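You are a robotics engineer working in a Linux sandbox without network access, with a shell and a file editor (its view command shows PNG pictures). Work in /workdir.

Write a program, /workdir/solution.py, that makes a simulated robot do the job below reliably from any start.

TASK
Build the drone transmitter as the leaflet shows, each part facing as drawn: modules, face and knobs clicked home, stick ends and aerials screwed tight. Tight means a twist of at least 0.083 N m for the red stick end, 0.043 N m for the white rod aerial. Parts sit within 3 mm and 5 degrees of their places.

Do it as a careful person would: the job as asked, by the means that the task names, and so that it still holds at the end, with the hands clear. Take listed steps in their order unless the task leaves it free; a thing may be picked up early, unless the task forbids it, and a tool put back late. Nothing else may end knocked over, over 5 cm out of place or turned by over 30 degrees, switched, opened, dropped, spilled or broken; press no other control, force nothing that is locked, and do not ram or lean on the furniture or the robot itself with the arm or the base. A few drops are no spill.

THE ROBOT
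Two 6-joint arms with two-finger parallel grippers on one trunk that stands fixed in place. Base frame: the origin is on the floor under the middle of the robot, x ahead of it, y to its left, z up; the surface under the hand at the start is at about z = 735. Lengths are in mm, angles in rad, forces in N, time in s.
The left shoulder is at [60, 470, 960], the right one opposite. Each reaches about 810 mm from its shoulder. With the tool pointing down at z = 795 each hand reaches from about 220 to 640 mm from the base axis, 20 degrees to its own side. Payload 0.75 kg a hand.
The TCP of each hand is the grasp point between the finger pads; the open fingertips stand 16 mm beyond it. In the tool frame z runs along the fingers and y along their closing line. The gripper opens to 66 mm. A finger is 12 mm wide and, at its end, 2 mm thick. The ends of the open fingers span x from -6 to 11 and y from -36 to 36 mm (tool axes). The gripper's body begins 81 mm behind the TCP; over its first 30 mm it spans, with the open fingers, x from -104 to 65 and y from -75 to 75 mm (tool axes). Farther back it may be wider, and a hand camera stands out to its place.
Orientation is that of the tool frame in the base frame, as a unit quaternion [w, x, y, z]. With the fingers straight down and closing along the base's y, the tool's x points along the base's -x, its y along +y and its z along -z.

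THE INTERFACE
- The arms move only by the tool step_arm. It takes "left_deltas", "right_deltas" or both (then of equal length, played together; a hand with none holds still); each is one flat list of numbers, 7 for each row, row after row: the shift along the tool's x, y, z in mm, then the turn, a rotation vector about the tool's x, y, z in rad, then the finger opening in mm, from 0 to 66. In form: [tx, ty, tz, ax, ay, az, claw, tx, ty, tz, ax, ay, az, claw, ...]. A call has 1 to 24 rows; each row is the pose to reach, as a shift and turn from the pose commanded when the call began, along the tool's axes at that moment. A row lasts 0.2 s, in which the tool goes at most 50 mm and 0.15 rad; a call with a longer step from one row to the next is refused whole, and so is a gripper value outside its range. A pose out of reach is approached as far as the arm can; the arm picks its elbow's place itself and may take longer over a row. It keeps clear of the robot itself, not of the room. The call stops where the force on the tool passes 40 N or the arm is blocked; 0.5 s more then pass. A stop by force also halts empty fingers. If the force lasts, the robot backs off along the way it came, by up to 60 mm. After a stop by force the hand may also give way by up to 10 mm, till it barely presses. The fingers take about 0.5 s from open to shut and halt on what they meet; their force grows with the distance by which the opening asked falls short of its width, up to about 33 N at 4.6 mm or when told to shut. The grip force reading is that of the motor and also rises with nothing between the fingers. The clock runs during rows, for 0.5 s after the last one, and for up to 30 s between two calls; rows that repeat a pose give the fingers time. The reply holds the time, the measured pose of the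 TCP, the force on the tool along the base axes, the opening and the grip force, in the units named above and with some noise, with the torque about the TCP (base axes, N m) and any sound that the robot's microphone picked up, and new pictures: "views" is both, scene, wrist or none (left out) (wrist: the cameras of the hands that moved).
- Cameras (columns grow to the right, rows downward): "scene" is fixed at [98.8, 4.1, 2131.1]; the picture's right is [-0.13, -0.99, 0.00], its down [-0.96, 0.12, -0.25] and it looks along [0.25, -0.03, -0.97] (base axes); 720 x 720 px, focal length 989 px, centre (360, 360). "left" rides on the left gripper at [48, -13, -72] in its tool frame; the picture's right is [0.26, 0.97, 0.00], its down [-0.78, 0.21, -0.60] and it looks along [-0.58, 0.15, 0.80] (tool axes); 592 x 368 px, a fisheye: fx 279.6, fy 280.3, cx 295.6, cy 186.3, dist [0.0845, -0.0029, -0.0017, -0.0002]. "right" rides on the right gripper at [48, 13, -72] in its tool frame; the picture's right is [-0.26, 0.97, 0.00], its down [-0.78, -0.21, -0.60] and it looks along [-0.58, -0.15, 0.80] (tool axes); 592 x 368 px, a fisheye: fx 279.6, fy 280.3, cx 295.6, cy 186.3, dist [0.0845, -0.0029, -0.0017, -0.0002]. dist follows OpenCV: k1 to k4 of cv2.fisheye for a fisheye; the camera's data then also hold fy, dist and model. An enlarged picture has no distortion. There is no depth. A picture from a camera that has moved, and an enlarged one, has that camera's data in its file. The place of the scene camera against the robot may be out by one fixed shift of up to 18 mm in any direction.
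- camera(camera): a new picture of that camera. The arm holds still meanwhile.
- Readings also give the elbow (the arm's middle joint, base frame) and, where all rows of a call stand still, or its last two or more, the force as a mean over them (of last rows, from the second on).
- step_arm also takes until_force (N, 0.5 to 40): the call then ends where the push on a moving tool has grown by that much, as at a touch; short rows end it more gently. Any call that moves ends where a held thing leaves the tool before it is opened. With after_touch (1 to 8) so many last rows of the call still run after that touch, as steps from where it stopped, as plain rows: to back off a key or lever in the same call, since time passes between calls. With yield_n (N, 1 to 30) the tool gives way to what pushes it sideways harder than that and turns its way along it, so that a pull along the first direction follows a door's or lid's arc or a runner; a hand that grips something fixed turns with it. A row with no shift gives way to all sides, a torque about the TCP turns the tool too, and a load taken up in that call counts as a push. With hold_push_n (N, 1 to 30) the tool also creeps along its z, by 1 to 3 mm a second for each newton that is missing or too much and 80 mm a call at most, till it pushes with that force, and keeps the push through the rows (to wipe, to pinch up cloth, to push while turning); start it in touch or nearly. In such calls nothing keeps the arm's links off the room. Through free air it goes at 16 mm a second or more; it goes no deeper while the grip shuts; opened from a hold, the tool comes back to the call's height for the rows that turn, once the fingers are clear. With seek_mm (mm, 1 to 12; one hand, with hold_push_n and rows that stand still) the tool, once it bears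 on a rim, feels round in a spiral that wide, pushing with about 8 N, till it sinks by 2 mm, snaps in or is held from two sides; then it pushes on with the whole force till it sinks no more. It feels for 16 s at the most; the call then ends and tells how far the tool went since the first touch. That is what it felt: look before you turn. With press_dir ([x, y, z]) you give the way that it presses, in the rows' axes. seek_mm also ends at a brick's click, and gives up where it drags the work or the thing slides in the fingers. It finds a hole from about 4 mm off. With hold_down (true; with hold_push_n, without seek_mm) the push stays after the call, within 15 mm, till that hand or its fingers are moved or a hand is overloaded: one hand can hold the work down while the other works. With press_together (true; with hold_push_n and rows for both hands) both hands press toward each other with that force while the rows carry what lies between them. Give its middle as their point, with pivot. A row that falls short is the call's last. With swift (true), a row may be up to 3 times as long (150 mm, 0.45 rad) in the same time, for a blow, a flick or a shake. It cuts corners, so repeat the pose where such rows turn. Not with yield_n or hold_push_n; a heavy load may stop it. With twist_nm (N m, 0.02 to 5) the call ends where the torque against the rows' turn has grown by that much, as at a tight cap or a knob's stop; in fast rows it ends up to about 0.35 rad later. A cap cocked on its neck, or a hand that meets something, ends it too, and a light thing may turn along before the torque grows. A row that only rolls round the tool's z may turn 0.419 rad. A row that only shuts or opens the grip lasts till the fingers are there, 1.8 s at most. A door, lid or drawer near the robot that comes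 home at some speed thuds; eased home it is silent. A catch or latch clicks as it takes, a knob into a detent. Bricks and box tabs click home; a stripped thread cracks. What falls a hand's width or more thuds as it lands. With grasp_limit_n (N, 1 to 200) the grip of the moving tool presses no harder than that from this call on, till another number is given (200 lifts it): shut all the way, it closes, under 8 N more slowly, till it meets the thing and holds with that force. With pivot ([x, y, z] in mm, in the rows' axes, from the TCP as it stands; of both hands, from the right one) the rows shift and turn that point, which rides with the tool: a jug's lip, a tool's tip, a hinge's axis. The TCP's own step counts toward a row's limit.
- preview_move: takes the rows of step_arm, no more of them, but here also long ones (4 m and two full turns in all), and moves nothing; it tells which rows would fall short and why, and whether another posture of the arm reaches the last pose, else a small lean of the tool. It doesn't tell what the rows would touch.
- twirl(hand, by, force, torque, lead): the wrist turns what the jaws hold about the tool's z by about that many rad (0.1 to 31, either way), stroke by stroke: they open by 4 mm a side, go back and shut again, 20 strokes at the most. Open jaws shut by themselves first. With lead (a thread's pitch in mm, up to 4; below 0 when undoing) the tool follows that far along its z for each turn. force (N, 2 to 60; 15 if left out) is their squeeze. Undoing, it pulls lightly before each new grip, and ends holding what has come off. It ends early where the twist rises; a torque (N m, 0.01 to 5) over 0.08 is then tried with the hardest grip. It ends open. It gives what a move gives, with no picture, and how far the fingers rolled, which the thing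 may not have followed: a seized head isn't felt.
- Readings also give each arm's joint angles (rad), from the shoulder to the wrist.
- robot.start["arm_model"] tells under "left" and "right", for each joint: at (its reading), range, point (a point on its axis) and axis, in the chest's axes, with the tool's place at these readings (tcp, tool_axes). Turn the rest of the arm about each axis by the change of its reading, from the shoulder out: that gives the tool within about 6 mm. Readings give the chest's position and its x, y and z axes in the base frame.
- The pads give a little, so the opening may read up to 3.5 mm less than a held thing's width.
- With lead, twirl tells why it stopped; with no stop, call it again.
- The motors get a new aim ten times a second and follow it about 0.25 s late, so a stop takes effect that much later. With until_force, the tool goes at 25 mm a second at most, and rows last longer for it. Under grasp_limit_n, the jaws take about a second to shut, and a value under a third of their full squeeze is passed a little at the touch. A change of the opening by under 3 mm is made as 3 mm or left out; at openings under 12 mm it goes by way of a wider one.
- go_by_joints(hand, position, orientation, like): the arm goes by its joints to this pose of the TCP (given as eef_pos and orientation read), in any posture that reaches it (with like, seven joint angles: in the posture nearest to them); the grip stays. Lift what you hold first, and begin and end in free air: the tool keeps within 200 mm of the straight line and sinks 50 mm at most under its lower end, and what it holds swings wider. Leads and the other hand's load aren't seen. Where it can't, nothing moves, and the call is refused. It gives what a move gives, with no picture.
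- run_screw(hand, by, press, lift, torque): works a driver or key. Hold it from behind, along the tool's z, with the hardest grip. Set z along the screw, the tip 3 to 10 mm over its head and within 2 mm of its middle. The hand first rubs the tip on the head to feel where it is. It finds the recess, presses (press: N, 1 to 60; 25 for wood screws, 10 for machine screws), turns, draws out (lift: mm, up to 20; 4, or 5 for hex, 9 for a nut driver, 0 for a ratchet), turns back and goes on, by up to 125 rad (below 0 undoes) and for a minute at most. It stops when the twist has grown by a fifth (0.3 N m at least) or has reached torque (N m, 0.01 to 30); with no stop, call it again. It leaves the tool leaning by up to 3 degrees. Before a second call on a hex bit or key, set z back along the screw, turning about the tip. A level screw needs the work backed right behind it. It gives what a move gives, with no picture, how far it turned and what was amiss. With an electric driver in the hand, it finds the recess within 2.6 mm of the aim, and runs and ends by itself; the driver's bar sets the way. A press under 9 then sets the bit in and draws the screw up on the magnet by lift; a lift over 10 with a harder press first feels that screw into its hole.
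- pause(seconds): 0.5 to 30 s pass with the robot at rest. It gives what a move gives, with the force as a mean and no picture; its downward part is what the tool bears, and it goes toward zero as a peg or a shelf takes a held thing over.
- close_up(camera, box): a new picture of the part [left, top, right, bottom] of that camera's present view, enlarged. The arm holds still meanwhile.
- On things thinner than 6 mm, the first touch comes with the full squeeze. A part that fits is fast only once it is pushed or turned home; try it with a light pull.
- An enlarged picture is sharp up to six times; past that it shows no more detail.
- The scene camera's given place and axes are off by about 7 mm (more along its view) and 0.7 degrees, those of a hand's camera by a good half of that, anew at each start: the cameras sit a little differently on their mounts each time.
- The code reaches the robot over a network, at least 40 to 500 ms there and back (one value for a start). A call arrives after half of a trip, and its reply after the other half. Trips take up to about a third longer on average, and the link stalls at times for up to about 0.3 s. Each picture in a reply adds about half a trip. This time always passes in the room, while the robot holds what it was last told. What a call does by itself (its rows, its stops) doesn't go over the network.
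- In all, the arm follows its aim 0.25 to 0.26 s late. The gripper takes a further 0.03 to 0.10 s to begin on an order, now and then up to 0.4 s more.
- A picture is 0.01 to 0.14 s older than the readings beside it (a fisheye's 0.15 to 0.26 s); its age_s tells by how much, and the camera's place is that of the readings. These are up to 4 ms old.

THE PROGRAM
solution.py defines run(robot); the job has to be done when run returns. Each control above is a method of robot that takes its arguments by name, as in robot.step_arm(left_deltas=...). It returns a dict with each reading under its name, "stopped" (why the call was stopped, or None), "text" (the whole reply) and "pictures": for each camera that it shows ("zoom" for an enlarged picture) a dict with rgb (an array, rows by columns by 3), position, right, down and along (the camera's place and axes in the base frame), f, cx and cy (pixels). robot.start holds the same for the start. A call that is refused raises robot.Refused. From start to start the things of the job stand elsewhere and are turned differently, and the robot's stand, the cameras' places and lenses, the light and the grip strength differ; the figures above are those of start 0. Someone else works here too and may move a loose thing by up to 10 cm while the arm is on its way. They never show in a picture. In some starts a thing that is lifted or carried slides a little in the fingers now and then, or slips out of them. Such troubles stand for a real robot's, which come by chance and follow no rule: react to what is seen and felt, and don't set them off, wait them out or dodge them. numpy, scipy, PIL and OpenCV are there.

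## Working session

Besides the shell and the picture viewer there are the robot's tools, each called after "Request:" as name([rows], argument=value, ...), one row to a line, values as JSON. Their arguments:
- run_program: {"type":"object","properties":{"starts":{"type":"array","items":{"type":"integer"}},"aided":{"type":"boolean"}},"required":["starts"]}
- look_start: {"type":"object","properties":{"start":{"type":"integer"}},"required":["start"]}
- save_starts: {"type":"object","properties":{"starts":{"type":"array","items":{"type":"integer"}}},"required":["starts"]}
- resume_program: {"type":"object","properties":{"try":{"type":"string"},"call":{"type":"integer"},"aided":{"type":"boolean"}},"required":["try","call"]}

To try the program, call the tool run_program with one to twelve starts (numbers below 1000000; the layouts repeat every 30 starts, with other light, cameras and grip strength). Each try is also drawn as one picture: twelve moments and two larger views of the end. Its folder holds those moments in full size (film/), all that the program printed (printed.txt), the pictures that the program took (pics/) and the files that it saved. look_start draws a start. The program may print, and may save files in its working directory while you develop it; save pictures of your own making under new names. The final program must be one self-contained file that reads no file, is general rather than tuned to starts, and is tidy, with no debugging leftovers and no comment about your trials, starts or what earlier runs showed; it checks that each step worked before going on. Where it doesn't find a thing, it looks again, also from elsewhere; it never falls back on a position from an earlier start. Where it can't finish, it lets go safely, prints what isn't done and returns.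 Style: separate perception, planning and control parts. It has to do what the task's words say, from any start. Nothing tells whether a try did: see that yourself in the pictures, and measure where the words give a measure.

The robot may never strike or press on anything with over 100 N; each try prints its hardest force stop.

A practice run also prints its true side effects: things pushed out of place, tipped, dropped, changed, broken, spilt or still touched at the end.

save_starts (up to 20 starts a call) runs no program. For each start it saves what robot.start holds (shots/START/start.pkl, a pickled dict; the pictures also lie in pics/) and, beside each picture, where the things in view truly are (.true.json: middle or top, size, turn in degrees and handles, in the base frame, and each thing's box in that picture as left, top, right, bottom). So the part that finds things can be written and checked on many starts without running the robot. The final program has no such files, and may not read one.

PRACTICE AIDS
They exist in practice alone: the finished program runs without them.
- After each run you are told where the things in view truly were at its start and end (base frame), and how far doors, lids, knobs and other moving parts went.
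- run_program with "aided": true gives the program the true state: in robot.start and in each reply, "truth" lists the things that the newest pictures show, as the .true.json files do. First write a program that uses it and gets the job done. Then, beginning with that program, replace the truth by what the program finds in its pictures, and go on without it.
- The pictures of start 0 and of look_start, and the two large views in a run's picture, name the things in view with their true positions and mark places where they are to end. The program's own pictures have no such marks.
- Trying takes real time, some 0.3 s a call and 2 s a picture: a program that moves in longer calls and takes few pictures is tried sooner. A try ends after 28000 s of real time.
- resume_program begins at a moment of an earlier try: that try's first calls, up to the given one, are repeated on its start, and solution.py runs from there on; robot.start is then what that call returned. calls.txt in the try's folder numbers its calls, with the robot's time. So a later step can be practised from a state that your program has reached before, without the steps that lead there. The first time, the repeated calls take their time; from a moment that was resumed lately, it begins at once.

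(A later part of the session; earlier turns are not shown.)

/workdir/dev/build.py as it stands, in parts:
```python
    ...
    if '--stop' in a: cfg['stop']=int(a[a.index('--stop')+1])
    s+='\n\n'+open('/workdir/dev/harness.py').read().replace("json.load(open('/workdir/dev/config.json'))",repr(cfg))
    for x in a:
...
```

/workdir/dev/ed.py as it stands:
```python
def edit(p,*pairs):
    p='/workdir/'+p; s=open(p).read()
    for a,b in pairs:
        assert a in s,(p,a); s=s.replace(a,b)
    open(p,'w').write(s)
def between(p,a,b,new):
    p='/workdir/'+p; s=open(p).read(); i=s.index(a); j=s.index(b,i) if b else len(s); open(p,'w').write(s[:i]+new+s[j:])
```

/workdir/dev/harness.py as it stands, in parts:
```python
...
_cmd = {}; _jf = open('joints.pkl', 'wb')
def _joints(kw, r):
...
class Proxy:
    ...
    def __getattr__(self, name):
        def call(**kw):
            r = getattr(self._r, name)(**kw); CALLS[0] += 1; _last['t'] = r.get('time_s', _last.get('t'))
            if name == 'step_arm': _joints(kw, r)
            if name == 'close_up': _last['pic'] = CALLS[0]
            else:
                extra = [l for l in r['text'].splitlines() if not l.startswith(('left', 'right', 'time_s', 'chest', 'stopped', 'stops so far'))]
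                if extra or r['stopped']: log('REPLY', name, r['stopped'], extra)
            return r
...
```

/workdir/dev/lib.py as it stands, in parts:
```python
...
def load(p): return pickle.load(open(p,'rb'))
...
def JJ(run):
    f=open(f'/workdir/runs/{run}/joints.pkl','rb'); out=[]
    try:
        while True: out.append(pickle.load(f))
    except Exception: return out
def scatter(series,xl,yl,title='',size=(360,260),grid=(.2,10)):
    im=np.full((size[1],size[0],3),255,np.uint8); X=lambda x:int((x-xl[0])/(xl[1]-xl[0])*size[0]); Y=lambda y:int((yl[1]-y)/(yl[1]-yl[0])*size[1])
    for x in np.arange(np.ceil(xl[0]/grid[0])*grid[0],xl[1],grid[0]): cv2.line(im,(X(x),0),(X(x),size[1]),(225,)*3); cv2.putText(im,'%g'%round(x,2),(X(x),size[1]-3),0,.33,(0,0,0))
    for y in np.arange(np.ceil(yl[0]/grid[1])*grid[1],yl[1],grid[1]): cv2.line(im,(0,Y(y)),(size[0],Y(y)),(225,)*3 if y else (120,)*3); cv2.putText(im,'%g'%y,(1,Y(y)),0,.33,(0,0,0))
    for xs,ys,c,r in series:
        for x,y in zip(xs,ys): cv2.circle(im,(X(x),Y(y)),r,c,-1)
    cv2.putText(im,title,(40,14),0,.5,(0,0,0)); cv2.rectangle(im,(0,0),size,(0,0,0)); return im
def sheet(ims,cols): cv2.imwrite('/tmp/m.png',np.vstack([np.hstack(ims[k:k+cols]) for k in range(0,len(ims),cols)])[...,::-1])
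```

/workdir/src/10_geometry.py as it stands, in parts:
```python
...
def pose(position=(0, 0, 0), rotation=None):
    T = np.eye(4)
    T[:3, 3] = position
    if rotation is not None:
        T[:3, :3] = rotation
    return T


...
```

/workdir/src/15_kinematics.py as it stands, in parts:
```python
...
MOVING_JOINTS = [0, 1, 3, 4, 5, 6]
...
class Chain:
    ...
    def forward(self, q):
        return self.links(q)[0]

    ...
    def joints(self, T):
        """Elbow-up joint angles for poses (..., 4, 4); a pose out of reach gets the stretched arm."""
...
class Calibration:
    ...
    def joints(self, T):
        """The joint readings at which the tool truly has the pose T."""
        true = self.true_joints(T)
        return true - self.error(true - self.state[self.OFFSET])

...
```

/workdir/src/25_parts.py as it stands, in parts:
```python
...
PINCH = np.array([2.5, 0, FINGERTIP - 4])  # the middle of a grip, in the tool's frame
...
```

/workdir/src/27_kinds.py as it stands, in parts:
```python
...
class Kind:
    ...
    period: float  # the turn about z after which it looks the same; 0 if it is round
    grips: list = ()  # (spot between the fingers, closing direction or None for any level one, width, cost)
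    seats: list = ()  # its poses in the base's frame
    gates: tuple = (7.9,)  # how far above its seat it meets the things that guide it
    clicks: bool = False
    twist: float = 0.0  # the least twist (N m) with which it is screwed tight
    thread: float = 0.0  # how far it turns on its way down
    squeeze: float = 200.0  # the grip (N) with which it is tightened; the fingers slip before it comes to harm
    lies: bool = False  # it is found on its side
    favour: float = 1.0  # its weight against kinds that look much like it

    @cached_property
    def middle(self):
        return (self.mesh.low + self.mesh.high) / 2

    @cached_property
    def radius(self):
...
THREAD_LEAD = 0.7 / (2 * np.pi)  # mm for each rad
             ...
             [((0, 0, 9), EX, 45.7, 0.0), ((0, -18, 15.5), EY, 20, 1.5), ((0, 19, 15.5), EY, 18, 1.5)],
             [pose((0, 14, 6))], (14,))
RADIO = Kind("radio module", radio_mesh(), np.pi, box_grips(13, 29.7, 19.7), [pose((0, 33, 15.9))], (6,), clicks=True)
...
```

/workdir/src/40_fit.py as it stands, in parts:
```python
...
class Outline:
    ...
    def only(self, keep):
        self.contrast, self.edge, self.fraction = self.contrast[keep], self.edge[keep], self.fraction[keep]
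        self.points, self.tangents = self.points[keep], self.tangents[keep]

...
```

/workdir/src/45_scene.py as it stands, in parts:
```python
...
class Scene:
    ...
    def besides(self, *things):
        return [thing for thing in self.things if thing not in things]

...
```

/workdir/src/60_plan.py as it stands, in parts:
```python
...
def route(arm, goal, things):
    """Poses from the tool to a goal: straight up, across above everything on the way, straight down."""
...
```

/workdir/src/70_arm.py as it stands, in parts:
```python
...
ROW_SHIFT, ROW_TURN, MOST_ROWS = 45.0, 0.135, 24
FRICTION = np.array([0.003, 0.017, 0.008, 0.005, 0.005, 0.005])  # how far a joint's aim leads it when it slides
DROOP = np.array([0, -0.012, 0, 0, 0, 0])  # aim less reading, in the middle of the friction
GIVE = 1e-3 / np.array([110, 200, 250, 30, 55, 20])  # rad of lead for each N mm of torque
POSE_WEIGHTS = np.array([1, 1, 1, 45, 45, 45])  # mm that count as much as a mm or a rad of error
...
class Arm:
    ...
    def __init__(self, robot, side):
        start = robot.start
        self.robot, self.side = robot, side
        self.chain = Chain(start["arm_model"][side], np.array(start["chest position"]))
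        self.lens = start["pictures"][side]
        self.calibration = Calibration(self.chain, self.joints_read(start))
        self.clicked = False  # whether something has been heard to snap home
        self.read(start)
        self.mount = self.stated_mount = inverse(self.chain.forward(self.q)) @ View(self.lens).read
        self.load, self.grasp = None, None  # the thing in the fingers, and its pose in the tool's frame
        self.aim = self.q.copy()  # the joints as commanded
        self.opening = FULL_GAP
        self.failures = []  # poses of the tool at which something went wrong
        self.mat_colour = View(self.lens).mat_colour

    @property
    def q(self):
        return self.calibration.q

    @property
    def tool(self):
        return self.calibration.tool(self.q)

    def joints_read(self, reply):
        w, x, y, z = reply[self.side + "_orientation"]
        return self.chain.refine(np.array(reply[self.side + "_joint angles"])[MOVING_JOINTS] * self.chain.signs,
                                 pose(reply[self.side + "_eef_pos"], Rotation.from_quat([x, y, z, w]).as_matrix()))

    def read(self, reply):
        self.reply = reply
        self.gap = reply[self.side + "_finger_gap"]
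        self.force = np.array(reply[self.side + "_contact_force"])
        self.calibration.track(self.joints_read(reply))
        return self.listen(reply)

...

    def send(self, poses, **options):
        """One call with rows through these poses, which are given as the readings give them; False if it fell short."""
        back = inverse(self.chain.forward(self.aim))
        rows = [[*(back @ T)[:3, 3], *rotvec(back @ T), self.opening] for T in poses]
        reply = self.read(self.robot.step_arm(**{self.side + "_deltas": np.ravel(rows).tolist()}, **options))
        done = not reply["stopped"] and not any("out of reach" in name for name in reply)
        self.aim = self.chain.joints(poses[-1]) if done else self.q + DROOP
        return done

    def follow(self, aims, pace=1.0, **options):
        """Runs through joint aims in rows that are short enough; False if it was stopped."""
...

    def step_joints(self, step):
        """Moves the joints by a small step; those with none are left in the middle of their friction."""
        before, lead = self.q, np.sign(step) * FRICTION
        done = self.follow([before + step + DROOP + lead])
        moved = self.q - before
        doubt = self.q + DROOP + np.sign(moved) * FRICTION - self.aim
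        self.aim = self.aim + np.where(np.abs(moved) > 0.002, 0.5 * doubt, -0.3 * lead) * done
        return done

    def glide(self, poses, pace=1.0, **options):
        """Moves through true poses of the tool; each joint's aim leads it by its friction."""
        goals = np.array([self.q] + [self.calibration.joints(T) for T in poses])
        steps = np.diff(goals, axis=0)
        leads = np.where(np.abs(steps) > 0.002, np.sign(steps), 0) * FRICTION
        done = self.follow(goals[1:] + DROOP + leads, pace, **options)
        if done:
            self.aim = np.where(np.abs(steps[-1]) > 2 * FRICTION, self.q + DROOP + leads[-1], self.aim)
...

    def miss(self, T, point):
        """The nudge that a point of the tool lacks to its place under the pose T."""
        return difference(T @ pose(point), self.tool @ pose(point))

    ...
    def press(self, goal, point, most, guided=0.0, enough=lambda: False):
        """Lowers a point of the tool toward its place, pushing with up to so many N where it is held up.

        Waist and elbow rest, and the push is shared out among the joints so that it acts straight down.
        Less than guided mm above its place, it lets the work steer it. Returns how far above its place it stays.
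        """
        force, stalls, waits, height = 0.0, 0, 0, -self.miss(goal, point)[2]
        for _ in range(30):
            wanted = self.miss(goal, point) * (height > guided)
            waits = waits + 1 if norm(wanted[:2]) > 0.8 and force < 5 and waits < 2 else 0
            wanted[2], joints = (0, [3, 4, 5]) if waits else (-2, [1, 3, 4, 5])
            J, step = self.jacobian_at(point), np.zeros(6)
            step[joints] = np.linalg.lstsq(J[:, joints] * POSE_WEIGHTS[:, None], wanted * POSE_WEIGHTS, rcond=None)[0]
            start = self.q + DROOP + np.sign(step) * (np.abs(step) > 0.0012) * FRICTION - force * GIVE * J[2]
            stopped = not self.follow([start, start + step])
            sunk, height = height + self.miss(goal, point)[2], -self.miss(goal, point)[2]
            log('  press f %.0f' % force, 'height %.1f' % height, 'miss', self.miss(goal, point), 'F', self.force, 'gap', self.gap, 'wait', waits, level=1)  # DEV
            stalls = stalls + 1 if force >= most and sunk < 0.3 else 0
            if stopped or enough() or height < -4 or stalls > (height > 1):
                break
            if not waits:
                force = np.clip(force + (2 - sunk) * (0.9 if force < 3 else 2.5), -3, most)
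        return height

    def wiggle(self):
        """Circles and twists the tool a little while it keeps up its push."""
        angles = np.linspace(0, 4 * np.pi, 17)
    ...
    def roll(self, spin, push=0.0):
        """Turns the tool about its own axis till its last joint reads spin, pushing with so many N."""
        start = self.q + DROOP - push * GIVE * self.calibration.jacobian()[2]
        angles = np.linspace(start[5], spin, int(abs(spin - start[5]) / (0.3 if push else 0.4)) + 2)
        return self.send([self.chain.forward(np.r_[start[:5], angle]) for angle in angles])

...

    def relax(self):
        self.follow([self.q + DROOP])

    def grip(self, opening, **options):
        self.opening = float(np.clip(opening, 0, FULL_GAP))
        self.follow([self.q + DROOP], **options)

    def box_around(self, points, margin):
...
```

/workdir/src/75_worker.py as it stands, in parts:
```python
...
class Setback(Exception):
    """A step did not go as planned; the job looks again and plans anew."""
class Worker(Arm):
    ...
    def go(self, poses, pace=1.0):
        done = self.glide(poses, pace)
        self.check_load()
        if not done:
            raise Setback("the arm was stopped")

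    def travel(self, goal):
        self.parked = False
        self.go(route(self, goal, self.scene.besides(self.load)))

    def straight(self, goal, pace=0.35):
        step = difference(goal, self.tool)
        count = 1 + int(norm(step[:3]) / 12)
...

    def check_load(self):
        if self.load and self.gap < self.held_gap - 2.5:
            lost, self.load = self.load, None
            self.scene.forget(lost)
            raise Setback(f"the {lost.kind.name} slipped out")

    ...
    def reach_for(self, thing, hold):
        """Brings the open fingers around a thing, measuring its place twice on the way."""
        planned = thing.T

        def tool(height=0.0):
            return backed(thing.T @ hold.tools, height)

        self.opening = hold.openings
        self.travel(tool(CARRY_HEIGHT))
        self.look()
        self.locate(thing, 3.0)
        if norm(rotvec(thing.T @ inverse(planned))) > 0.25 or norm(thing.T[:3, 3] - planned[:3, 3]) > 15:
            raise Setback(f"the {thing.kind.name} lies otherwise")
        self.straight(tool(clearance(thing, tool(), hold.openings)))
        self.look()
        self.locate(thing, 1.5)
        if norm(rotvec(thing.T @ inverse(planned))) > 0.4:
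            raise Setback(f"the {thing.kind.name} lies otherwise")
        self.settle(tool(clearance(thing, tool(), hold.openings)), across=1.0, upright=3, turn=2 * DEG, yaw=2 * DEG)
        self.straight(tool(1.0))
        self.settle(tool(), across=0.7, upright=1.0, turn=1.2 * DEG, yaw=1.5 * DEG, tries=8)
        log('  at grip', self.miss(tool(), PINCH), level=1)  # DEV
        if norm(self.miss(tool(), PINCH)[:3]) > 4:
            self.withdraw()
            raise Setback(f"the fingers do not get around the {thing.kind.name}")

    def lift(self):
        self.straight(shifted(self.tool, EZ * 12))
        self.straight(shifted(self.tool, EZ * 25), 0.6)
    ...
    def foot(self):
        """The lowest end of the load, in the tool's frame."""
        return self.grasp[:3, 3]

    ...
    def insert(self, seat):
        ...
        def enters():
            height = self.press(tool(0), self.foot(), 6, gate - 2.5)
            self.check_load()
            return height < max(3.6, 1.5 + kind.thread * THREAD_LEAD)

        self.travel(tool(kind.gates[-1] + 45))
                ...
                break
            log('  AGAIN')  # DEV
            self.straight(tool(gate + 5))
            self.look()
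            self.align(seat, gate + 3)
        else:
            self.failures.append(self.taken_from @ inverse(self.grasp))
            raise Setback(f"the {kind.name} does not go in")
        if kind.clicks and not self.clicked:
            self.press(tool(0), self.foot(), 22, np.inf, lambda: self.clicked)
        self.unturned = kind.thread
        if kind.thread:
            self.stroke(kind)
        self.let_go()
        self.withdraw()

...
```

```bash
cd /workdir; python3 dev/sum.py 033; grep -h "^0 . lead\|^0 [12] gbj" runs/033_*/log.txt | cut -c1-200; sed -n 1,30p runs/033_start6/log.txt | cut -c1-220; grep -n "leave\|take" runs/033_start13/log.txt | cut -c1-150
```

```text
033_start6 (2) END 298 calls, t 343 cpu 12
033_start13 (2) END 322 calls, t 371 cpu 12
033_start14 (2) 192:battery slipped out; END 348 calls, t 362 cpu 14
033_start15 (2) lacking ['base', 'board']; END 381 calls, t 413 cpu 15
0 1 gbj time_s: 1.4
0 1 lead [-2.0 -28.9 3.2 0.5 4.5 -0.0]
0 2 gbj time_s: 4.2
0 2 lead [2.8 -29.9 3.3 1.7 -3.0 3.3]
0 1 gbj time_s: 1.3
0 1 lead [-2.8 -26.3 0.9 -1.8 5.3 3.1]
0 2 gbj time_s: 3.4
0 2 lead [1.6 -29.2 3.3 2.1 -4.7 5.5]
0 1 gbj time_s: 1.9
0 1 lead [-3.5 -30.6 4.0 -0.6 -4.7 -5.5]
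0 2 gbj time_s: 3.4
0 2 lead [5.5 -26.8 0.7 -3.0 4.7 0.0]
0 1 gbj time_s: 1.9
0 1 lead [-5.0 -31.1 3.3 1.7 -3.9 -3.5]
0 2 gbj time_s: 3.7
0 2 lead [1.0 -27.2 1.4 1.6 -0.3 0.2]
0 1 gbj time_s: 1.9
left_eef_pos: [398.0, 126.5, 970.6]
left_orientation: [-0.007, 0.0, 1.0, 0.006]
left_contact_force: [-4.2, 5.4, -3.2]
left_torque: [-0.14, -0.14, -0.03]
left_finger_gap: 66.0
left_grasp_force: 0.1
left_joint angles: [0.792, 0.463, 0.0, 1.213, 0.002, 1.485, 0.791]
left_elbow: [190.9, 336.9, 1202.2]
right_eef_pos: [361.8, -468.9, 1011.5]
right_orientation: [-0.016, 0.0, 1.0, -0.001]
right_contact_force: [8.0, 0.5, 2.5]
right_torque: [-0.02, 0.23, -0.02]
right_finger_gap: 66.0
right_grasp_force: 0.0
right_joint angles: [0.005, -0.154, 0.0, 1.906, -0.002, 1.421, 0.003]
right_elbow: [72.9, -470.0, 1266.0]
chest position: [-0.0, -0.1, 959.9]
chest axes: [[1.0, -0.0001, 0.0], [0.0001, 1.0, 0.0], [0.0, 0.0, 1.0]]
0 1 lead [-5.0 -31.1 3.3 1.7 -3.9 -3.5]
0 2 gbj time_s: 3.7
left_eef_pos: [361.8, 469.3, 1012.1]
left_orientation: [-0.013, 0.0, 1.0, -0.001]
left_contact_force: [7.2, 0.0, 1.5]
left_torque: [0.02, 0.19, 0.03]
left_finger_gap: 66.0
left_grasp_force: 0.1
left_joint angles: [0.002, -0.157, 0.0, 1.908, 0.002, 1.417, 0.0]
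left_elbow: [71.9, 470.0, 1266.2]
right_eef_pos: [361.2, -470.2, 1011.2]
100:0 63 take right knob [472.6 -254.2 741.2] lean 10 cost 0.1
117:0 83 leave knob [382.5 -357.5 735.0] 1.00
132:0 103 take right stick end [344.8 -232.1 740.6] lean 10 cost 0.1
149:0 121 leave stick end [353.5 -637.5 741.1] 0.00
167:0 144 take right base [472.4 -116.3 748.5] lean 10 cost 0.1
182:0 167 take left battery [481.3 206.0 746.7] lean 20 cost 0.5
203:0 190 leave battery [422.5 -37.5 735.0] 1.00
226:0 219 take right battery [423.8 -39.2 746.7] lean 0 cost 2.1
275:0 274 take right board [287.9 -139.0 742.2] lean 0 cost 1.5
```

```bash
cd /workdir; cat > /tmp/a.py <<'EOF'
exec(open('/workdir/dev/lib.py').read())
ims=[]
for run in ['033_start6','033_start13','033_start14','033_start15']:
    R=[r for r in JJ(run) if r['side']=='right']
    for j,yl in ((0,15),(1,50),(2,25),(3,15),(4,15),(5,15)):
        S=[]
        for by,rad in (('step_joints',2),('glide',1)):
            for sgn,c in ((1,(255,0,0)),(-1,(0,0,255))):
                rr=[r for r in R if by in r['by'] and not r['stopped'] and (r['q']-r['q0'])[j]*sgn>0.002]
                if by=='glide': c=(255,160,0) if sgn>0 else (0,170,170)
                S.append(([r['lever'][1] if j in(0,1,2) else r['call']/200 for r in rr],[1000*(r['way'][-1]-r['q'])[j] for r in rr],c,rad))
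        ims.append(scatter(S,(0.8,2.1) if j<3 else (0,2),(-yl-10*(j==1),yl-10*(j==1)),f'{run[4:]} j{j}',size=(300,230),grid=(.2,10 if j==1 else 5)))
sheet(ims,6)
EOF
python3 /tmp/a.py
```

```text
(no output)
```

View /tmp/m.png

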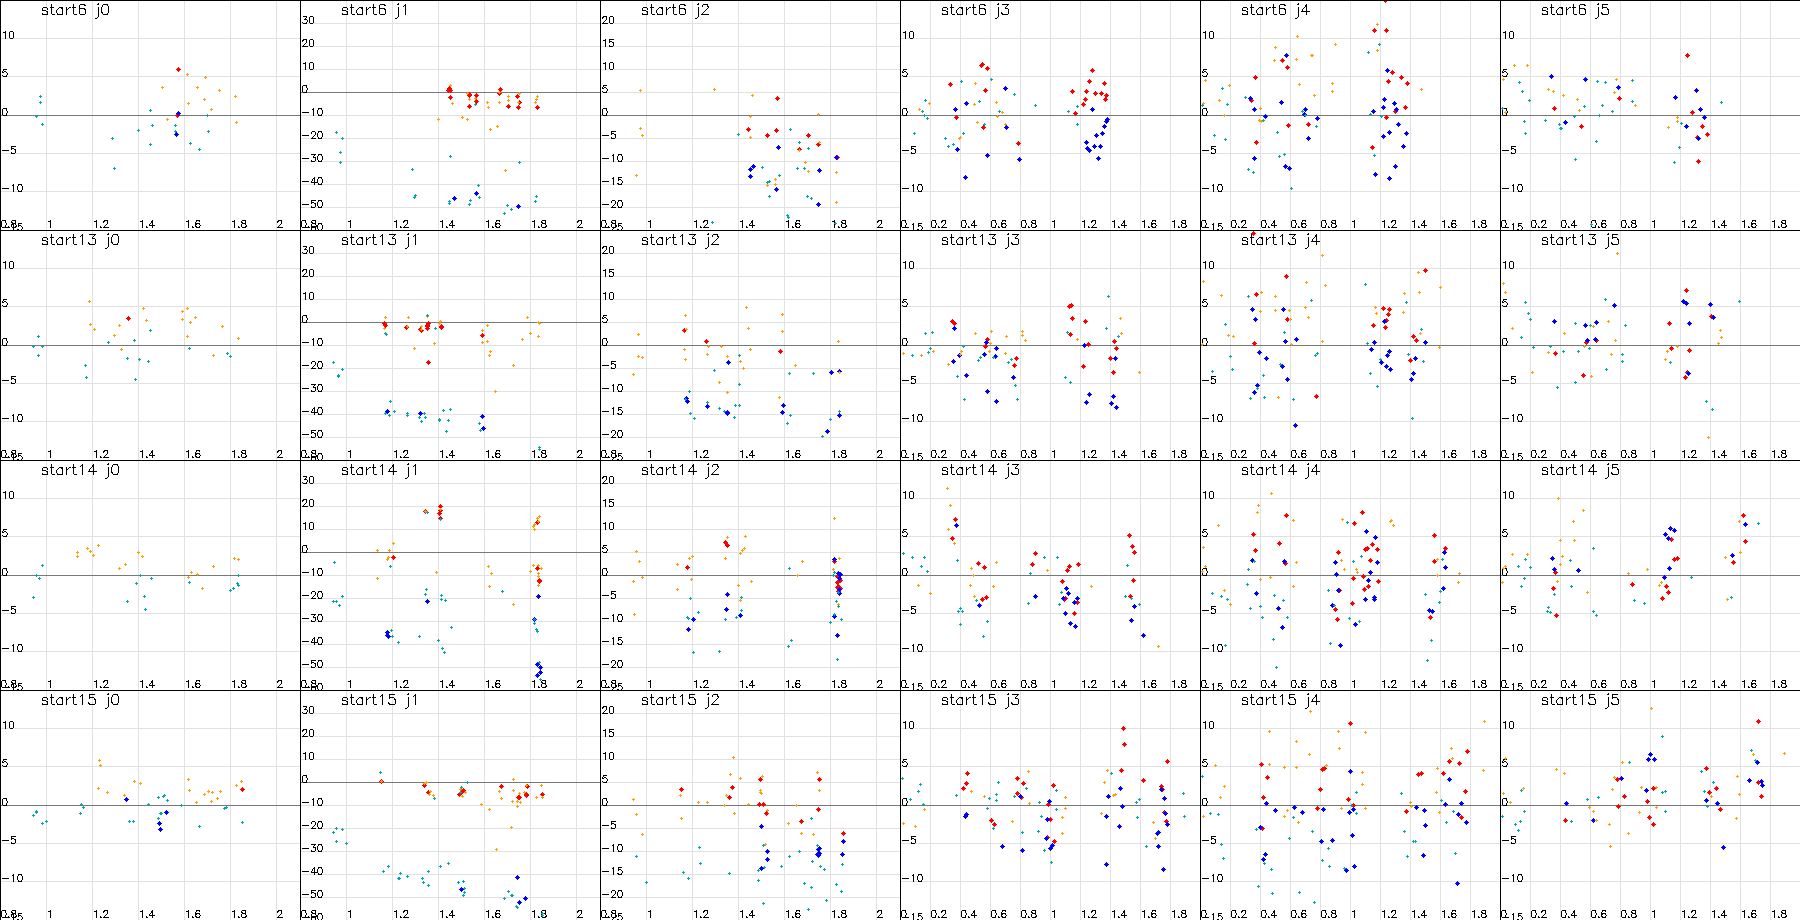

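```bash
cd /workdir; cat > /tmp/a.py <<'EOF'
exec(open('/workdir/dev/lib.py').read())
RR=[]
for run in ['033_start6','033_start13','033_start14','033_start15']:
    for side in ('right','left'):
        R=[r for r in JJ(run) if r['side']==side]
        st=[i for i,r in enumerate(R) if r['stopped']]
        if st: print(run,side,R[st[0]]['stopped'],R[st[0]]['call']); R=R[:st[0]]
        RR.append(R)
model=[]
for j in range(6):
    A=[];b=[]
    for R in RR:
        for r in R:
            d=(r['q']-r['q0'])[j]
            if 'step_joints' in r['by'] and abs(d)>0.002:
                l=r['lever'][1]; s=np.sign(d); A.append([1,l,s,s*l]); b.append(1000*(r['way'][-1]-r['q'])[j])
    A=np.array(A);b=np.array(b)
    cols=[0,1,2,3] if j==1 else [0,1,2] if j==2 else [0,2]
    x=np.zeros(4); x[cols]=np.linalg.lstsq(A[:,cols],b,rcond=None)[0]; model.append(x)
    print(j,len(b),x,'rms',(A@x-b).std())
def res(r,j):
    d=(r['q']-r['q0'])[j]; l=r['lever'][1]; s=np.sign(d)
    return 1000*(r['way'][-1]-r['q'])[j]-model[j]@[1,l,s,s*l]
for j in range(6):
    P={'glide':[],'step_joints':[]}; un=[]
    for R in RR:
        last=None
        for r in R:
            d=(r['q']-r['q0'])[j]; by='step_joints' if 'step_joints' in r['by'] else 'glide' if 'glide' in r['by'] else None
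            if abs(d)>0.002:
                if by=='step_joints' and last: P[last[0]].append((last[1],res(r,j)))
                last=(by,res(r,j)) if by else None
            elif by=='step_joints':
                l=r['lever'][1]; un.append(1000*(r['way'][-1]-r['q'])[j]-model[j][:2]@[1,l])
    for k,p in P.items():
        p=np.array(p)
        if len(p)>3: g=p[:,0]@p[:,1]/(p[:,0]@p[:,0]); print(j,k,len(p),'gain %.2f rms %.1f -> %.1f'%(g,p[:,1].std(),(p[:,1]-g*p[:,0]).std()),'prev rms %.1f'%p[:,0].std())
    print('   unmoved leads pct',np.percentile(un,[1,5,50,95,99]))
EOF
python3 /tmp/a.py
```

```text
033_start14 right stopped in row 1 (right hand): the held thing left the tool; the commanded pose is now the measured one 192
0 14 [0.94 0.   1.92 0.  ] rms 1.861509645601153
1 92 [ -2.41 -14.45  11.6    5.56] rms 3.5989650844994476
2 94 [-4.43 -0.95  4.52  0.  ] rms 4.765759719243251
3 172 [-0.17  0.    2.14  0.  ] rms 3.5826736342369667
4 191 [0.12 0.   2.34 0.  ] rms 4.602147071613149
5 99 [ 0.67  0.   -0.83  0.  ] rms 3.8390994812344856
0 glide 10 gain 0.50 rms 1.6 -> 1.4 prev rms 1.6
0 step_joints 4 gain 0.10 rms 2.3 -> 2.3 prev rms 2.5
   unmoved leads pct [-4.21 -3.08 -1.05  1.2   2.55]
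1 glide 47 gain 0.36 rms 3.4 -> 3.2 prev rms 3.3
1 step_joints 45 gain 0.47 rms 3.8 -> 3.3 prev rms 3.2
   unmoved leads pct [-24.54 -22.19  -1.58  21.7   25.07]
2 glide 44 gain 0.17 rms 4.4 -> 4.3 prev rms 7.6
2 step_joints 50 gain 0.40 rms 5.0 -> 4.6 prev rms 5.0
   unmoved leads pct [-13.52  -9.    -0.13   8.08  11.16]
3 glide 52 gain 0.11 rms 3.3 -> 3.3 prev rms 3.7
3 step_joints 120 gain 0.23 rms 3.7 -> 3.6 prev rms 3.3
   unmoved leads pct [-8.65 -6.5   0.88  6.92  8.5 ]
4 glide 58 gain 0.19 rms 4.6 -> 4.5 prev rms 5.0
4 step_joints 133 gain 0.32 rms 4.6 -> 4.3 prev rms 4.8
   unmoved leads pct [-10.39  -9.86   0.47   8.9   11.66]
5 glide 42 gain 0.06 rms 3.0 -> 3.0 prev rms 4.7
5 step_joints 57 gain 0.34 rms 4.3 -> 4.1 prev rms 3.6
   unmoved leads pct [-8.31 -5.38 -0.62  4.19  5.34]
```

```bash
cd /workdir; cat >> /tmp/a.py <<'EOF'
print('-----')
for j in (2,3,4,5):
    ks=np.arange(5,3000,1.0); tot=np.zeros(len(ks)); n=0; tq=np.zeros(len(ks))
    for R in RR:
        rr=[r for r in R if abs((r['q']-r['q0'])[j])>0.002 and ('step_joints' in r['by'] or 'glide' in r['by'])]
        if len(rr)<20: continue
        e=np.array([res(r,j) for r in rr]); e-=e.mean(); a=np.array([r['way'][-1][j] for r in rr]); q=np.array([r['q'][j] for r in rr])
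        tot+=np.abs(np.exp(1j*np.outer(ks,a))@e)**2/(e@e); tq+=np.abs(np.exp(1j*np.outer(ks,q))@e)**2/(e@e); n+=1
    print(j,n,'aim',[(ks[i],round(tot[i]/n,1)) for i in np.argsort(-tot)[:4]],'q',[(ks[i],round(tq[i]/n,1)) for i in np.argsort(-tq)[:4]])
E=[]
for R in RR:
    for r in R:
        if 'glide' in r['by'] and (np.abs(r['q']-r['q0'])>0.01).all(): E.append([res(r,j) for j in range(6)])
print(len(E)); print(np.corrcoef(np.array(E).T))
R=RR[0]
for r in R[20:60]: print(r['call'],r['by'][-3:][0],'dq',1000*(r['q']-r['q0']),'lead',1000*(r['way'][-1]-r['q']))
EOF
python3 /tmp/a.py | sed -n '/-----/,$p'
```

```text
-----
2 7 aim [(np.float64(1601.0), np.float64(2.5)), (np.float64(1602.0), np.float64(2.4)), (np.float64(1600.0), np.float64(2.4)), (np.float64(555.0), np.float64(2.3))] q [(np.float64(2100.0), np.float64(3.4)), (np.float64(2101.0), np.float64(3.1)), (np.float64(2099.0), np.float64(3.0)), (np.float64(2672.0), np.float64(2.5))]
3 8 aim [(np.float64(6.0), np.float64(3.2)), (np.float64(22.0), np.float64(2.9)), (np.float64(7.0), np.float64(2.8)), (np.float64(9.0), np.float64(2.8))] q [(np.float64(6.0), np.float64(3.0)), (np.float64(22.0), np.float64(3.0)), (np.float64(23.0), np.float64(2.8)), (np.float64(9.0), np.float64(2.7))]
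4 8 aim [(np.float64(1436.0), np.float64(2.5)), (np.float64(1435.0), np.float64(2.5)), (np.float64(856.0), np.float64(2.4)), (np.float64(1390.0), np.float64(2.4))] q [(np.float64(98.0), np.float64(2.5)), (np.float64(1319.0), np.float64(2.5)), (np.float64(99.0), np.float64(2.4)), (np.float64(97.0), np.float64(2.4))]
5 8 aim [(np.float64(1594.0), np.float64(2.5)), (np.float64(369.0), np.float64(2.4)), (np.float64(187.0), np.float64(2.4)), (np.float64(10.0), np.float64(2.3))] q [(np.float64(723.0), np.float64(2.5)), (np.float64(1319.0), np.float64(2.5)), (np.float64(1508.0), np.float64(2.4)), (np.float64(10.0), np.float64(2.4))]
81
[[ 1.    0.17 -0.15 -0.44  0.15  0.33]
 [ 0.17  1.    0.02 -0.11 -0.13  0.14]
 [-0.15  0.02  1.   -0.04 -0.64  0.03]
 [-0.44 -0.11 -0.04  1.    0.03 -0.35]
 [ 0.15 -0.13 -0.64  0.03  1.   -0.1 ]
 [ 0.33  0.14  0.03 -0.35 -0.1   1.  ]]
75 follow dq [-0.39  7.21 -6.3   9.34  4.65  0.22] lead [  0.38  -2.61 -11.94  -0.34  -3.62   0.06]
76 follow dq [ 0.09 -0.45  0.78 -7.25 -1.01 -0.31] lead [ -0.09 -18.1   -7.01  -4.48   5.06   0.68]
77 follow dq [ 0.04  0.31 -0.41  0.01  1.32  0.  ] lead [ -0.05 -18.85  -5.82  -0.6    4.29   0.36]
78 follow dq [-0.03 -0.24  0.62  0.31  0.17  1.32] lead [  0.02 -18.31  -6.85  -0.9   -1.14  -0.95]
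79 follow dq [  0.31 -14.36  -0.16   5.12  28.8   -9.71] lead [ -0.28 -47.74  -4.29  -3.03  -0.66  -1.22]
80 follow dq [ -0.01 -40.89  -1.11   7.48  50.71 -15.84] lead [  0.02 -48.47  -4.49  -2.99   0.8   -1.82]
82 follow dq [-204.33  107.84 -363.46  -37.76  173.27 -241.48] lead [-4.45 -4.42 -5.88  4.42 -0.82 -1.81]
84 follow dq [  -0.93   95.45   10.47   -2.11 -103.23   20.65] lead [-1.97 -0.25 -7.65 -2.46 -0.76  2.61]
87 follow dq [ -0.57   6.23   0.97  -7.7  -11.08  -5.8 ] lead [ 1.23  1.17 -5.81 -8.13 -0.23 -0.95]
88 follow dq [  1.19   4.76   2.73 -12.34   0.31   0.51] lead [-0.54 -0.86 -7.55  1.49  4.11 -1.87]
89 follow dq [ 0.37  2.51 -2.96 12.66 -0.34 15.73] lead [  0.24 -20.25  -7.22  -1.1   -5.72   6.59]
90 follow dq [ 0.28 -0.08 -0.36 -6.59 -7.3   6.96] lead [  0.33 -17.66  -9.85  -3.45   1.99  -0.07]
91 follow dq [-0.75  9.91 -6.17 -0.91  6.05 -9.24] lead [ 1.41 -6.27 -4.08 -4.4  -2.63  0.75]
92 follow dq [ 0.    0.35 -0.5  -0.05 -0.47 -0.01] lead [  0.67   0.07 -10.72   1.25  -2.83  -0.27]
93 follow dq [ 0.44  0.91 -1.47 -1.22  0.58  0.19] lead [ 0.23  3.64 -8.32  5.22 -5.57 -0.47]
94 follow dq [-0.63  2.08 -3.3   1.57  2.46  0.23] lead [ 1.3   6.66 -5.03  5.28 -9.15 -0.51]
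95 follow dq [ 0.26  0.17 -0.3  -0.41 -0.04 -0.6 ] lead [ 0.41 12.37 -6.75  9.81 -8.2   0.32]
96 follow dq [-0.7   0.34 -1.1   1.66  0.41 -1.26] lead [ 1.37 12.24 -5.93  7.77 -8.66  0.98]
97 follow dq [ 0.29  0.33 -0.61  0.09  1.17  0.03] lead [  0.33 -18.03  -9.72   3.18   3.32  -1.34]
98 follow dq [ 0.17  0.06  0.25  0.51  0.11 -0.04] lead [  0.45 -17.75 -10.59   2.75   4.39  -1.27]
99 follow dq [ 11.67  -4.03 -37.81  13.28  56.27 -11.87] lead [  2.02 -52.98 -11.61   1.38   7.09  -0.14]
100 follow dq [ 24.92 -19.22 -91.76  15.63 133.21 -14.44] lead [  0.67 -50.94 -18.24   4.14   8.8   -5.81]
103 follow dq [ 370.95  -78.92   54.05  239.91 -239.97 1807.88] lead [  3.2  -30.52  -5.95  -0.97  -2.22   1.98]
106 follow dq [  0.67  66.06  26.43  -3.75 -95.33   2.02] lead [ 1.94 -4.58  0.15  1.79 -5.38  0.58]
109 follow dq [ -0.32   0.94   1.8    5.36 -10.43   2.57] lead [ -0.08 -39.31 -11.79   6.45   1.63  -1.49]
110 follow dq [ 0.07 -0.69  0.59  2.63  9.22 -0.29] lead [ -0.46 -43.98 -20.9    6.57   7.15  -2.4 ]
111 follow dq [-0.27 -0.89 -3.43  2.27  0.87 -0.65] lead [ -0.11 -48.61 -19.43  -1.63   1.58  -2.07]
112 follow dq [-0.05 -3.91 -0.07  0.09 -0.17 -0.48] lead [ -0.34 -49.59 -11.71  -3.1    2.56  -2.24]
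113 follow dq [ -0.72  16.44  -0.24 -14.52 -32.17  -5.77] lead [ 2.96 -0.7  -9.97 -1.24 -5.11  1.08]
114 follow dq [ 0.    4.79  1.88 14.43 -7.2  -7.29] lead [-0.6  -4.76 -0.9   3.23 -6.69  4.57]
115 follow dq [-1.09  0.64  7.71  1.72 -8.46  0.1 ] lead [ 0.48  0.42 -6.39 -4.13  7.7   3.31]
116 follow dq [  0.4    6.12   0.54 -10.58   7.61   0.33] lead [  5.91  -2.02 -13.04  -5.28   6.16   3.01]
117 follow dq [  1.13   4.73 -10.44   9.36   0.65   0.1 ] lead [ -0.85  -4.52 -12.09   6.02  -4.21   3.3 ]
118 follow dq [-0.12  4.61 -1.21 -0.6  11.93 -0.45] lead [ 0.4  -6.9   2.64  0.54 -1.35  3.81]
119 follow dq [-0.02  0.36  0.36 -1.22 -6.99  0.61] lead [  0.29 -22.97  -5.91   1.01  -6.96   2.81]
120 follow dq [ 0.08  0.07 -0.59 -0.06 -0.76  0.04] lead [  0.2  -42.15  -4.59   7.03  -1.6    3.41]
121 follow dq [ 0.06 -2.16  4.44 -0.33 -5.5   1.65] lead [  0.23 -25.58  -9.89   1.63   3.31   1.78]
122 follow dq [-120.08 -365.43  735.12   -3.08 -366.49 -895.09] lead [ -6.97 -45.78   5.61   4.61  -9.64 -14.26]
123 follow dq [-2.35  0.44  4.01  7.43 -7.18 -9.16] lead [-1.46 -7.13 -6.72 -1.74 -7.22  0.12]
124 follow dq [-0.16  0.73 -0.1   0.96 -7.2  -1.73] lead [-3.64 -5.43 -1.92  4.93 -7.21 -7.55]
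```

```bash
cd /workdir; cat >> /tmp/a.py <<'EOF'
ims=[]
for j in range(6):
    rr=[r for R in RR for r in R if 'step_joints' in r['by']]
    c=lambda r:(model[j][:2]@[1,r['lever'][1]])
    x=[1000*(r['way'][-1]-r['q0'])[j]-c(r) for r in rr]; y=[1000*(r['q']-r['q0'])[j] for r in rr]
    L=45 if j==1 else 25
    ims.append(scatter([(x,y,(255,0,0),2)],(-L,L),(-25,25),f'j{j}',size=(560,420),grid=(5,5)))
sheet(ims,3)
EOF
python3 /tmp/a.py >/dev/null
```

```text
(no output)
```

View /tmp/m.png

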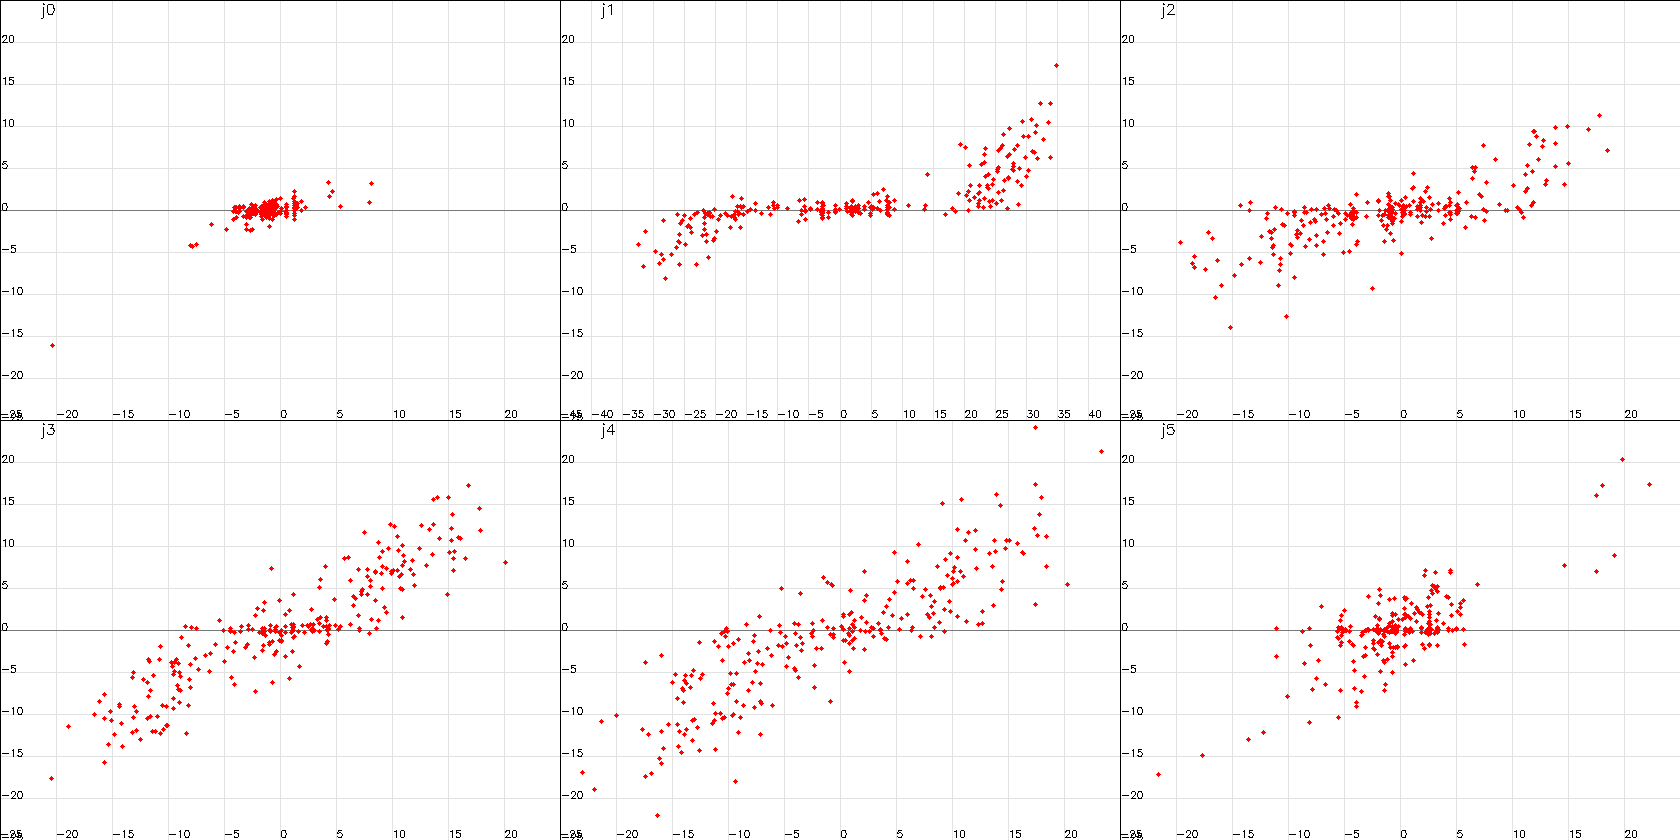

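```bash
cd /workdir; cat > /tmp/e.py <<'EOF'
exec(open('/workdir/dev/ed.py').read())
edit('src/70_arm.py',
("""FRICTION = np.array([0.003, 0.017, 0.008, 0.005, 0.005, 0.005])  # how far a joint's aim leads it when it slides
DROOP = np.array([0, -0.012, 0, 0, 0, 0])  # aim less reading, in the middle of the friction
""","""# A joint's aim less its reading: in the middle of its friction, and how much more it takes to slide it.
# The second rows are for each unit of the hand's lever about the shoulder.
DROOP = 1e-3 * np.array([[0.5, -2.4, -4.4, 0, 0, 0], [0, -14.5, -1, 0, 0, 0]])
FRICTION = 1e-3 * np.array([[3, 12.2, 6.5, 3.5, 3.5, 2.5], [0, 5.6, 0, 0, 0, 0]])
"""),
("""        self.aim = self.q.copy()  # the joints as commanded
""","""        self.bias = np.zeros(6)  # what the joints have lately needed beyond their usual lead
        self.aim, self.aim_known = self.aim_for(self.q), False  # the joints as commanded
"""),
("""    def send(self, poses, **options):""",'''    def aim_for(self, q, step=0.0):
        """The aim at which the joints end a step at q; those with no step are left in the middle of their friction."""
        lever = (1, self.chain.load(q)[1])
        return q + lever @ DROOP + np.sign(step) * (np.abs(step) > 0.0012) * (lever @ FRICTION) + self.bias

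    def fix_aim(self):
        """Commands the present aim as an absolute pose, so that it is known exactly again. For free air only."""
        T, like = self.chain.forward(self.aim), np.zeros(7)
        like[MOVING_JOINTS] = self.aim * self.chain.signs
        with suppress(self.robot.Refused):
            orientation = np.roll(Rotation.from_matrix(T[:3, :3]).as_quat(), 1).tolist()
            self.aim_known = not self.read(self.robot.go_by_joints(
                hand=self.side, position=T[:3, 3].tolist(), orientation=orientation, like=like.tolist()))["stopped"]

    def send(self, poses, **options):'''),
("""        self.aim = self.chain.joints(poses[-1]) if done else self.q + DROOP
""","""        self.aim = self.chain.joints(poses[-1]) if done else self.aim_for(self.q)
        self.aim_known &= done
"""))
between('src/70_arm.py','    def step_joints','    def miss(','''    def step_joints(self, step):
        """Moves the joints by a small step, and learns from how far they get."""
        before = self.q
        done = self.follow([self.aim_for(before + step, step)])
        moved = self.q - before
        needed = np.where(np.abs(moved) > 0.002, self.aim - self.aim_for(self.q, moved), 0.004 * np.sign(step))
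        self.bias = np.clip(self.bias + 0.35 * needed, -0.008, 0.008)
        return done

    def glide(self, poses, pace=1.0):
        """Moves through true poses of the tool; each joint's aim leads it by its friction."""
        goals = [self.q] + [self.calibration.joints(T) for T in poses]
        self.bias = self.bias / 2
        return self.follow([self.aim_for(goal, goal - last) for last, goal in zip(goals, goals[1:])], pace)

''')
edit('src/70_arm.py',
("""            start = self.q + DROOP + np.sign(step) * (np.abs(step) > 0.0012) * FRICTION - force * GIVE * J[2]
""","""            start = self.aim_for(self.q, step) - force * GIVE * J[2]
"""),
("""            stalls = stalls + 1 if force >= most and sunk < 0.3 else 0
            if stopped or enough() or height < -4 or stalls > (height > 1):
                break
            if not waits:
                force = np.clip(force + (2 - sunk) * (0.9 if force < 3 else 2.5), -3, most)
""","""            if not waits:
                stalls = stalls + 1 if force >= most and sunk < 0.3 else 0
                force = np.clip(force + (2 - sunk) * (0.9 if force < 3 else 2.5), -1, most)
            if stopped or enough() or height < -4 or stalls > (height > 1):
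                break
"""),
("start = self.q + DROOP - push","start = self.aim_for(self.q) - push"),
("""    def relax(self):
        self.follow([self.q + DROOP])
""","""    def relax(self, **options):
        self.follow([self.aim_for(self.q)], **options)
"""),
("""        self.follow([self.q + DROOP], **options)
""","""        self.relax(**options)
"""))
edit('src/75_worker.py',
("""        self.go(route(self, goal, self.scene.besides(self.load)))
""","""        self.go(route(self, goal, self.scene.besides(self.load)))
        if not self.aim_known:
            self.fix_aim()
"""),
("""    def check_load(self):
        if self.load and self.gap < self.held_gap - 2.5:
""","""    @property
    def slipped(self):
        return self.load is not None and self.gap < self.held_gap - 2.5

    def check_load(self):
        if self.slipped:
"""),
("""            raise Setback(f"the fingers do not get around the {thing.kind.name}")
""","""            raise Setback(f"the fingers do not get around the {thing.kind.name}")
        if thing.kind.shallow:
            self.press(tool(), PINCH, 1.5)
"""),
("""            height = self.press(tool(0), self.foot(), 6, gate - 2.5)
            self.check_load()
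            return height < max(3.6, 1.5 + kind.thread * THREAD_LEAD)
""","""            height = self.press(tool(0), self.foot(), 6, gate - 2.5, lambda: self.slipped)
            return self.slipped or height < max(3.6, 1.5 + kind.thread * THREAD_LEAD)
"""),
("""        if kind.clicks and not self.clicked:
            self.press(tool(0), self.foot(), 22, np.inf, lambda: self.clicked)
        self.unturned = kind.thread
        if kind.thread:
""","""        if kind.clicks and not (self.clicked or self.slipped):
            self.press(tool(0), self.foot(), 22, np.inf, lambda: self.clicked)
        self.unturned = kind.thread
        if kind.thread and not self.slipped:
"""))
edit('src/27_kinds.py',
("""    lies: bool = False""","""    shallow: bool = False  # there is so little to grip that the fingertips first have to touch down on it
    lies: bool = False"""),
("[pose((0, 14, 6))], (14,))","[pose((0, 14, 6))], (14,), shallow=True)"))
edit('dev/harness.py',("            if name == 'step_arm': _joints(kw, r)\n","            if name == 'step_arm': _joints(kw, r)\n            if name == 'go_by_joints': _cmd[kw['hand']] = pose(kw['position'], Rotation.from_quat(np.roll(kw['orientation'], -1)).as_matrix())\n"))
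EOF
python3 /tmp/e.py; grep -n "DROOP\|FRICTION" src/*.py; python3 dev/sum.py 031 | cut -c1-700; df -h /workdir | tail -1; du -sh runs
```

```text
src/70_arm.py:10:DROOP = 1e-3 * np.array([[0.5, -2.4, -4.4, 0, 0, 0], [0, -14.5, -1, 0, 0, 0]])
src/70_arm.py:11:FRICTION = 1e-3 * np.array([[3, 12.2, 6.5, 3.5, 3.5, 2.5], [0, 5.6, 0, 0, 0, 0]])
src/70_arm.py:64:        return q + lever @ DROOP + np.sign(step) * (np.abs(step) > 0.0012) * (lever @ FRICTION) + self.bias
031_start1 (15) 1439:aerial is not where it was; 1539:STUCK the aerial cannot be found; END 1541 calls, t 1974 cpu 35
031_start2 (8) 475:radio module is not where it was; 907:insp toggle switch s0.67 [-0.7 0.4 3.9|-0.2 -0.5 -0.6]; 994:insp toggle switch s0.51 [-0.5 0.8 4.9|0.4 -1.3 -0.1]; 994:toggle switch does not sit in its place; 999:toggle switch is not where it was; 1095:STUCK the toggle switch cannot be found; END 1097 calls, t 1338 cpu 27
031_start3 (0) 61:radio module is not where it was; 298:STOP(the force on the tool passed its l); 313:battery is not where it was; 322:gone face; 413:STUCK the battery cannot be found; END 415 calls, t 460 cpu 17
031_start4 (7) 751:insp toggle switch s0.65 [-0.6 0.4 4.1|0.0 -0.3 0.0]; 751:toggle switch does not sit in its place; 756:toggle switch is not where it was; 852:STUCK the toggle switch cannot be found; END 854 calls, t 1161 cpu 23
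031_start5 (7) lacking ['aerial']; 759:insp toggle switch s0.65 [-1.4 0.3 4.4|0.1 -0.6 0.9]; 759:toggle switch does not sit in its place; 761:gone aerial; 858:STUCK the aerial cannot be found; END 860 calls, t 1095 cpu 23
031_start6 (4) 501:WIGGLE; 512:AGAIN; 528:WIGGLE; 534:AGAIN; 584:push home display module; 608:STOP(the force on the tool passed its l); 611:push home display module; 629:STOP(the force on the tool passed its l); 632:push home display module; 652:STOP(the force on the tool passed its l); 655:push home display module; 682:push home display module; 710:STOP(the force on the tool passed its l); 713:push home display module; 731:STOP(the force on the tool passed its l); 734:push home display module; 753:STOP(the force on the tool passed its l); 756:push home display module; 775:STOP(the force on the tool passed its l); 778:push home display module; 794:STOP(the force on the tool passed its l); 7
031_start7 (17) 327:board was not gripped well; 841:insp toggle switch s0.70 [-0.1 -0.5 3.6|0.4 -0.5 -0.2]; END 1970 calls, t 2221 cpu 36
031_start8 (8) 319:display module is not where it was; 807:insp toggle switch s0.55 [-0.3 1.2 4.1|0.0 -0.6 -0.4]; 807:toggle switch does not sit in its place; 815:toggle switch is not where it was; 912:STUCK the toggle switch cannot be found; END 914 calls, t 1178 cpu 23
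/dev/vda        252G  7.6G   74G  10% /
4.5G	runs
```

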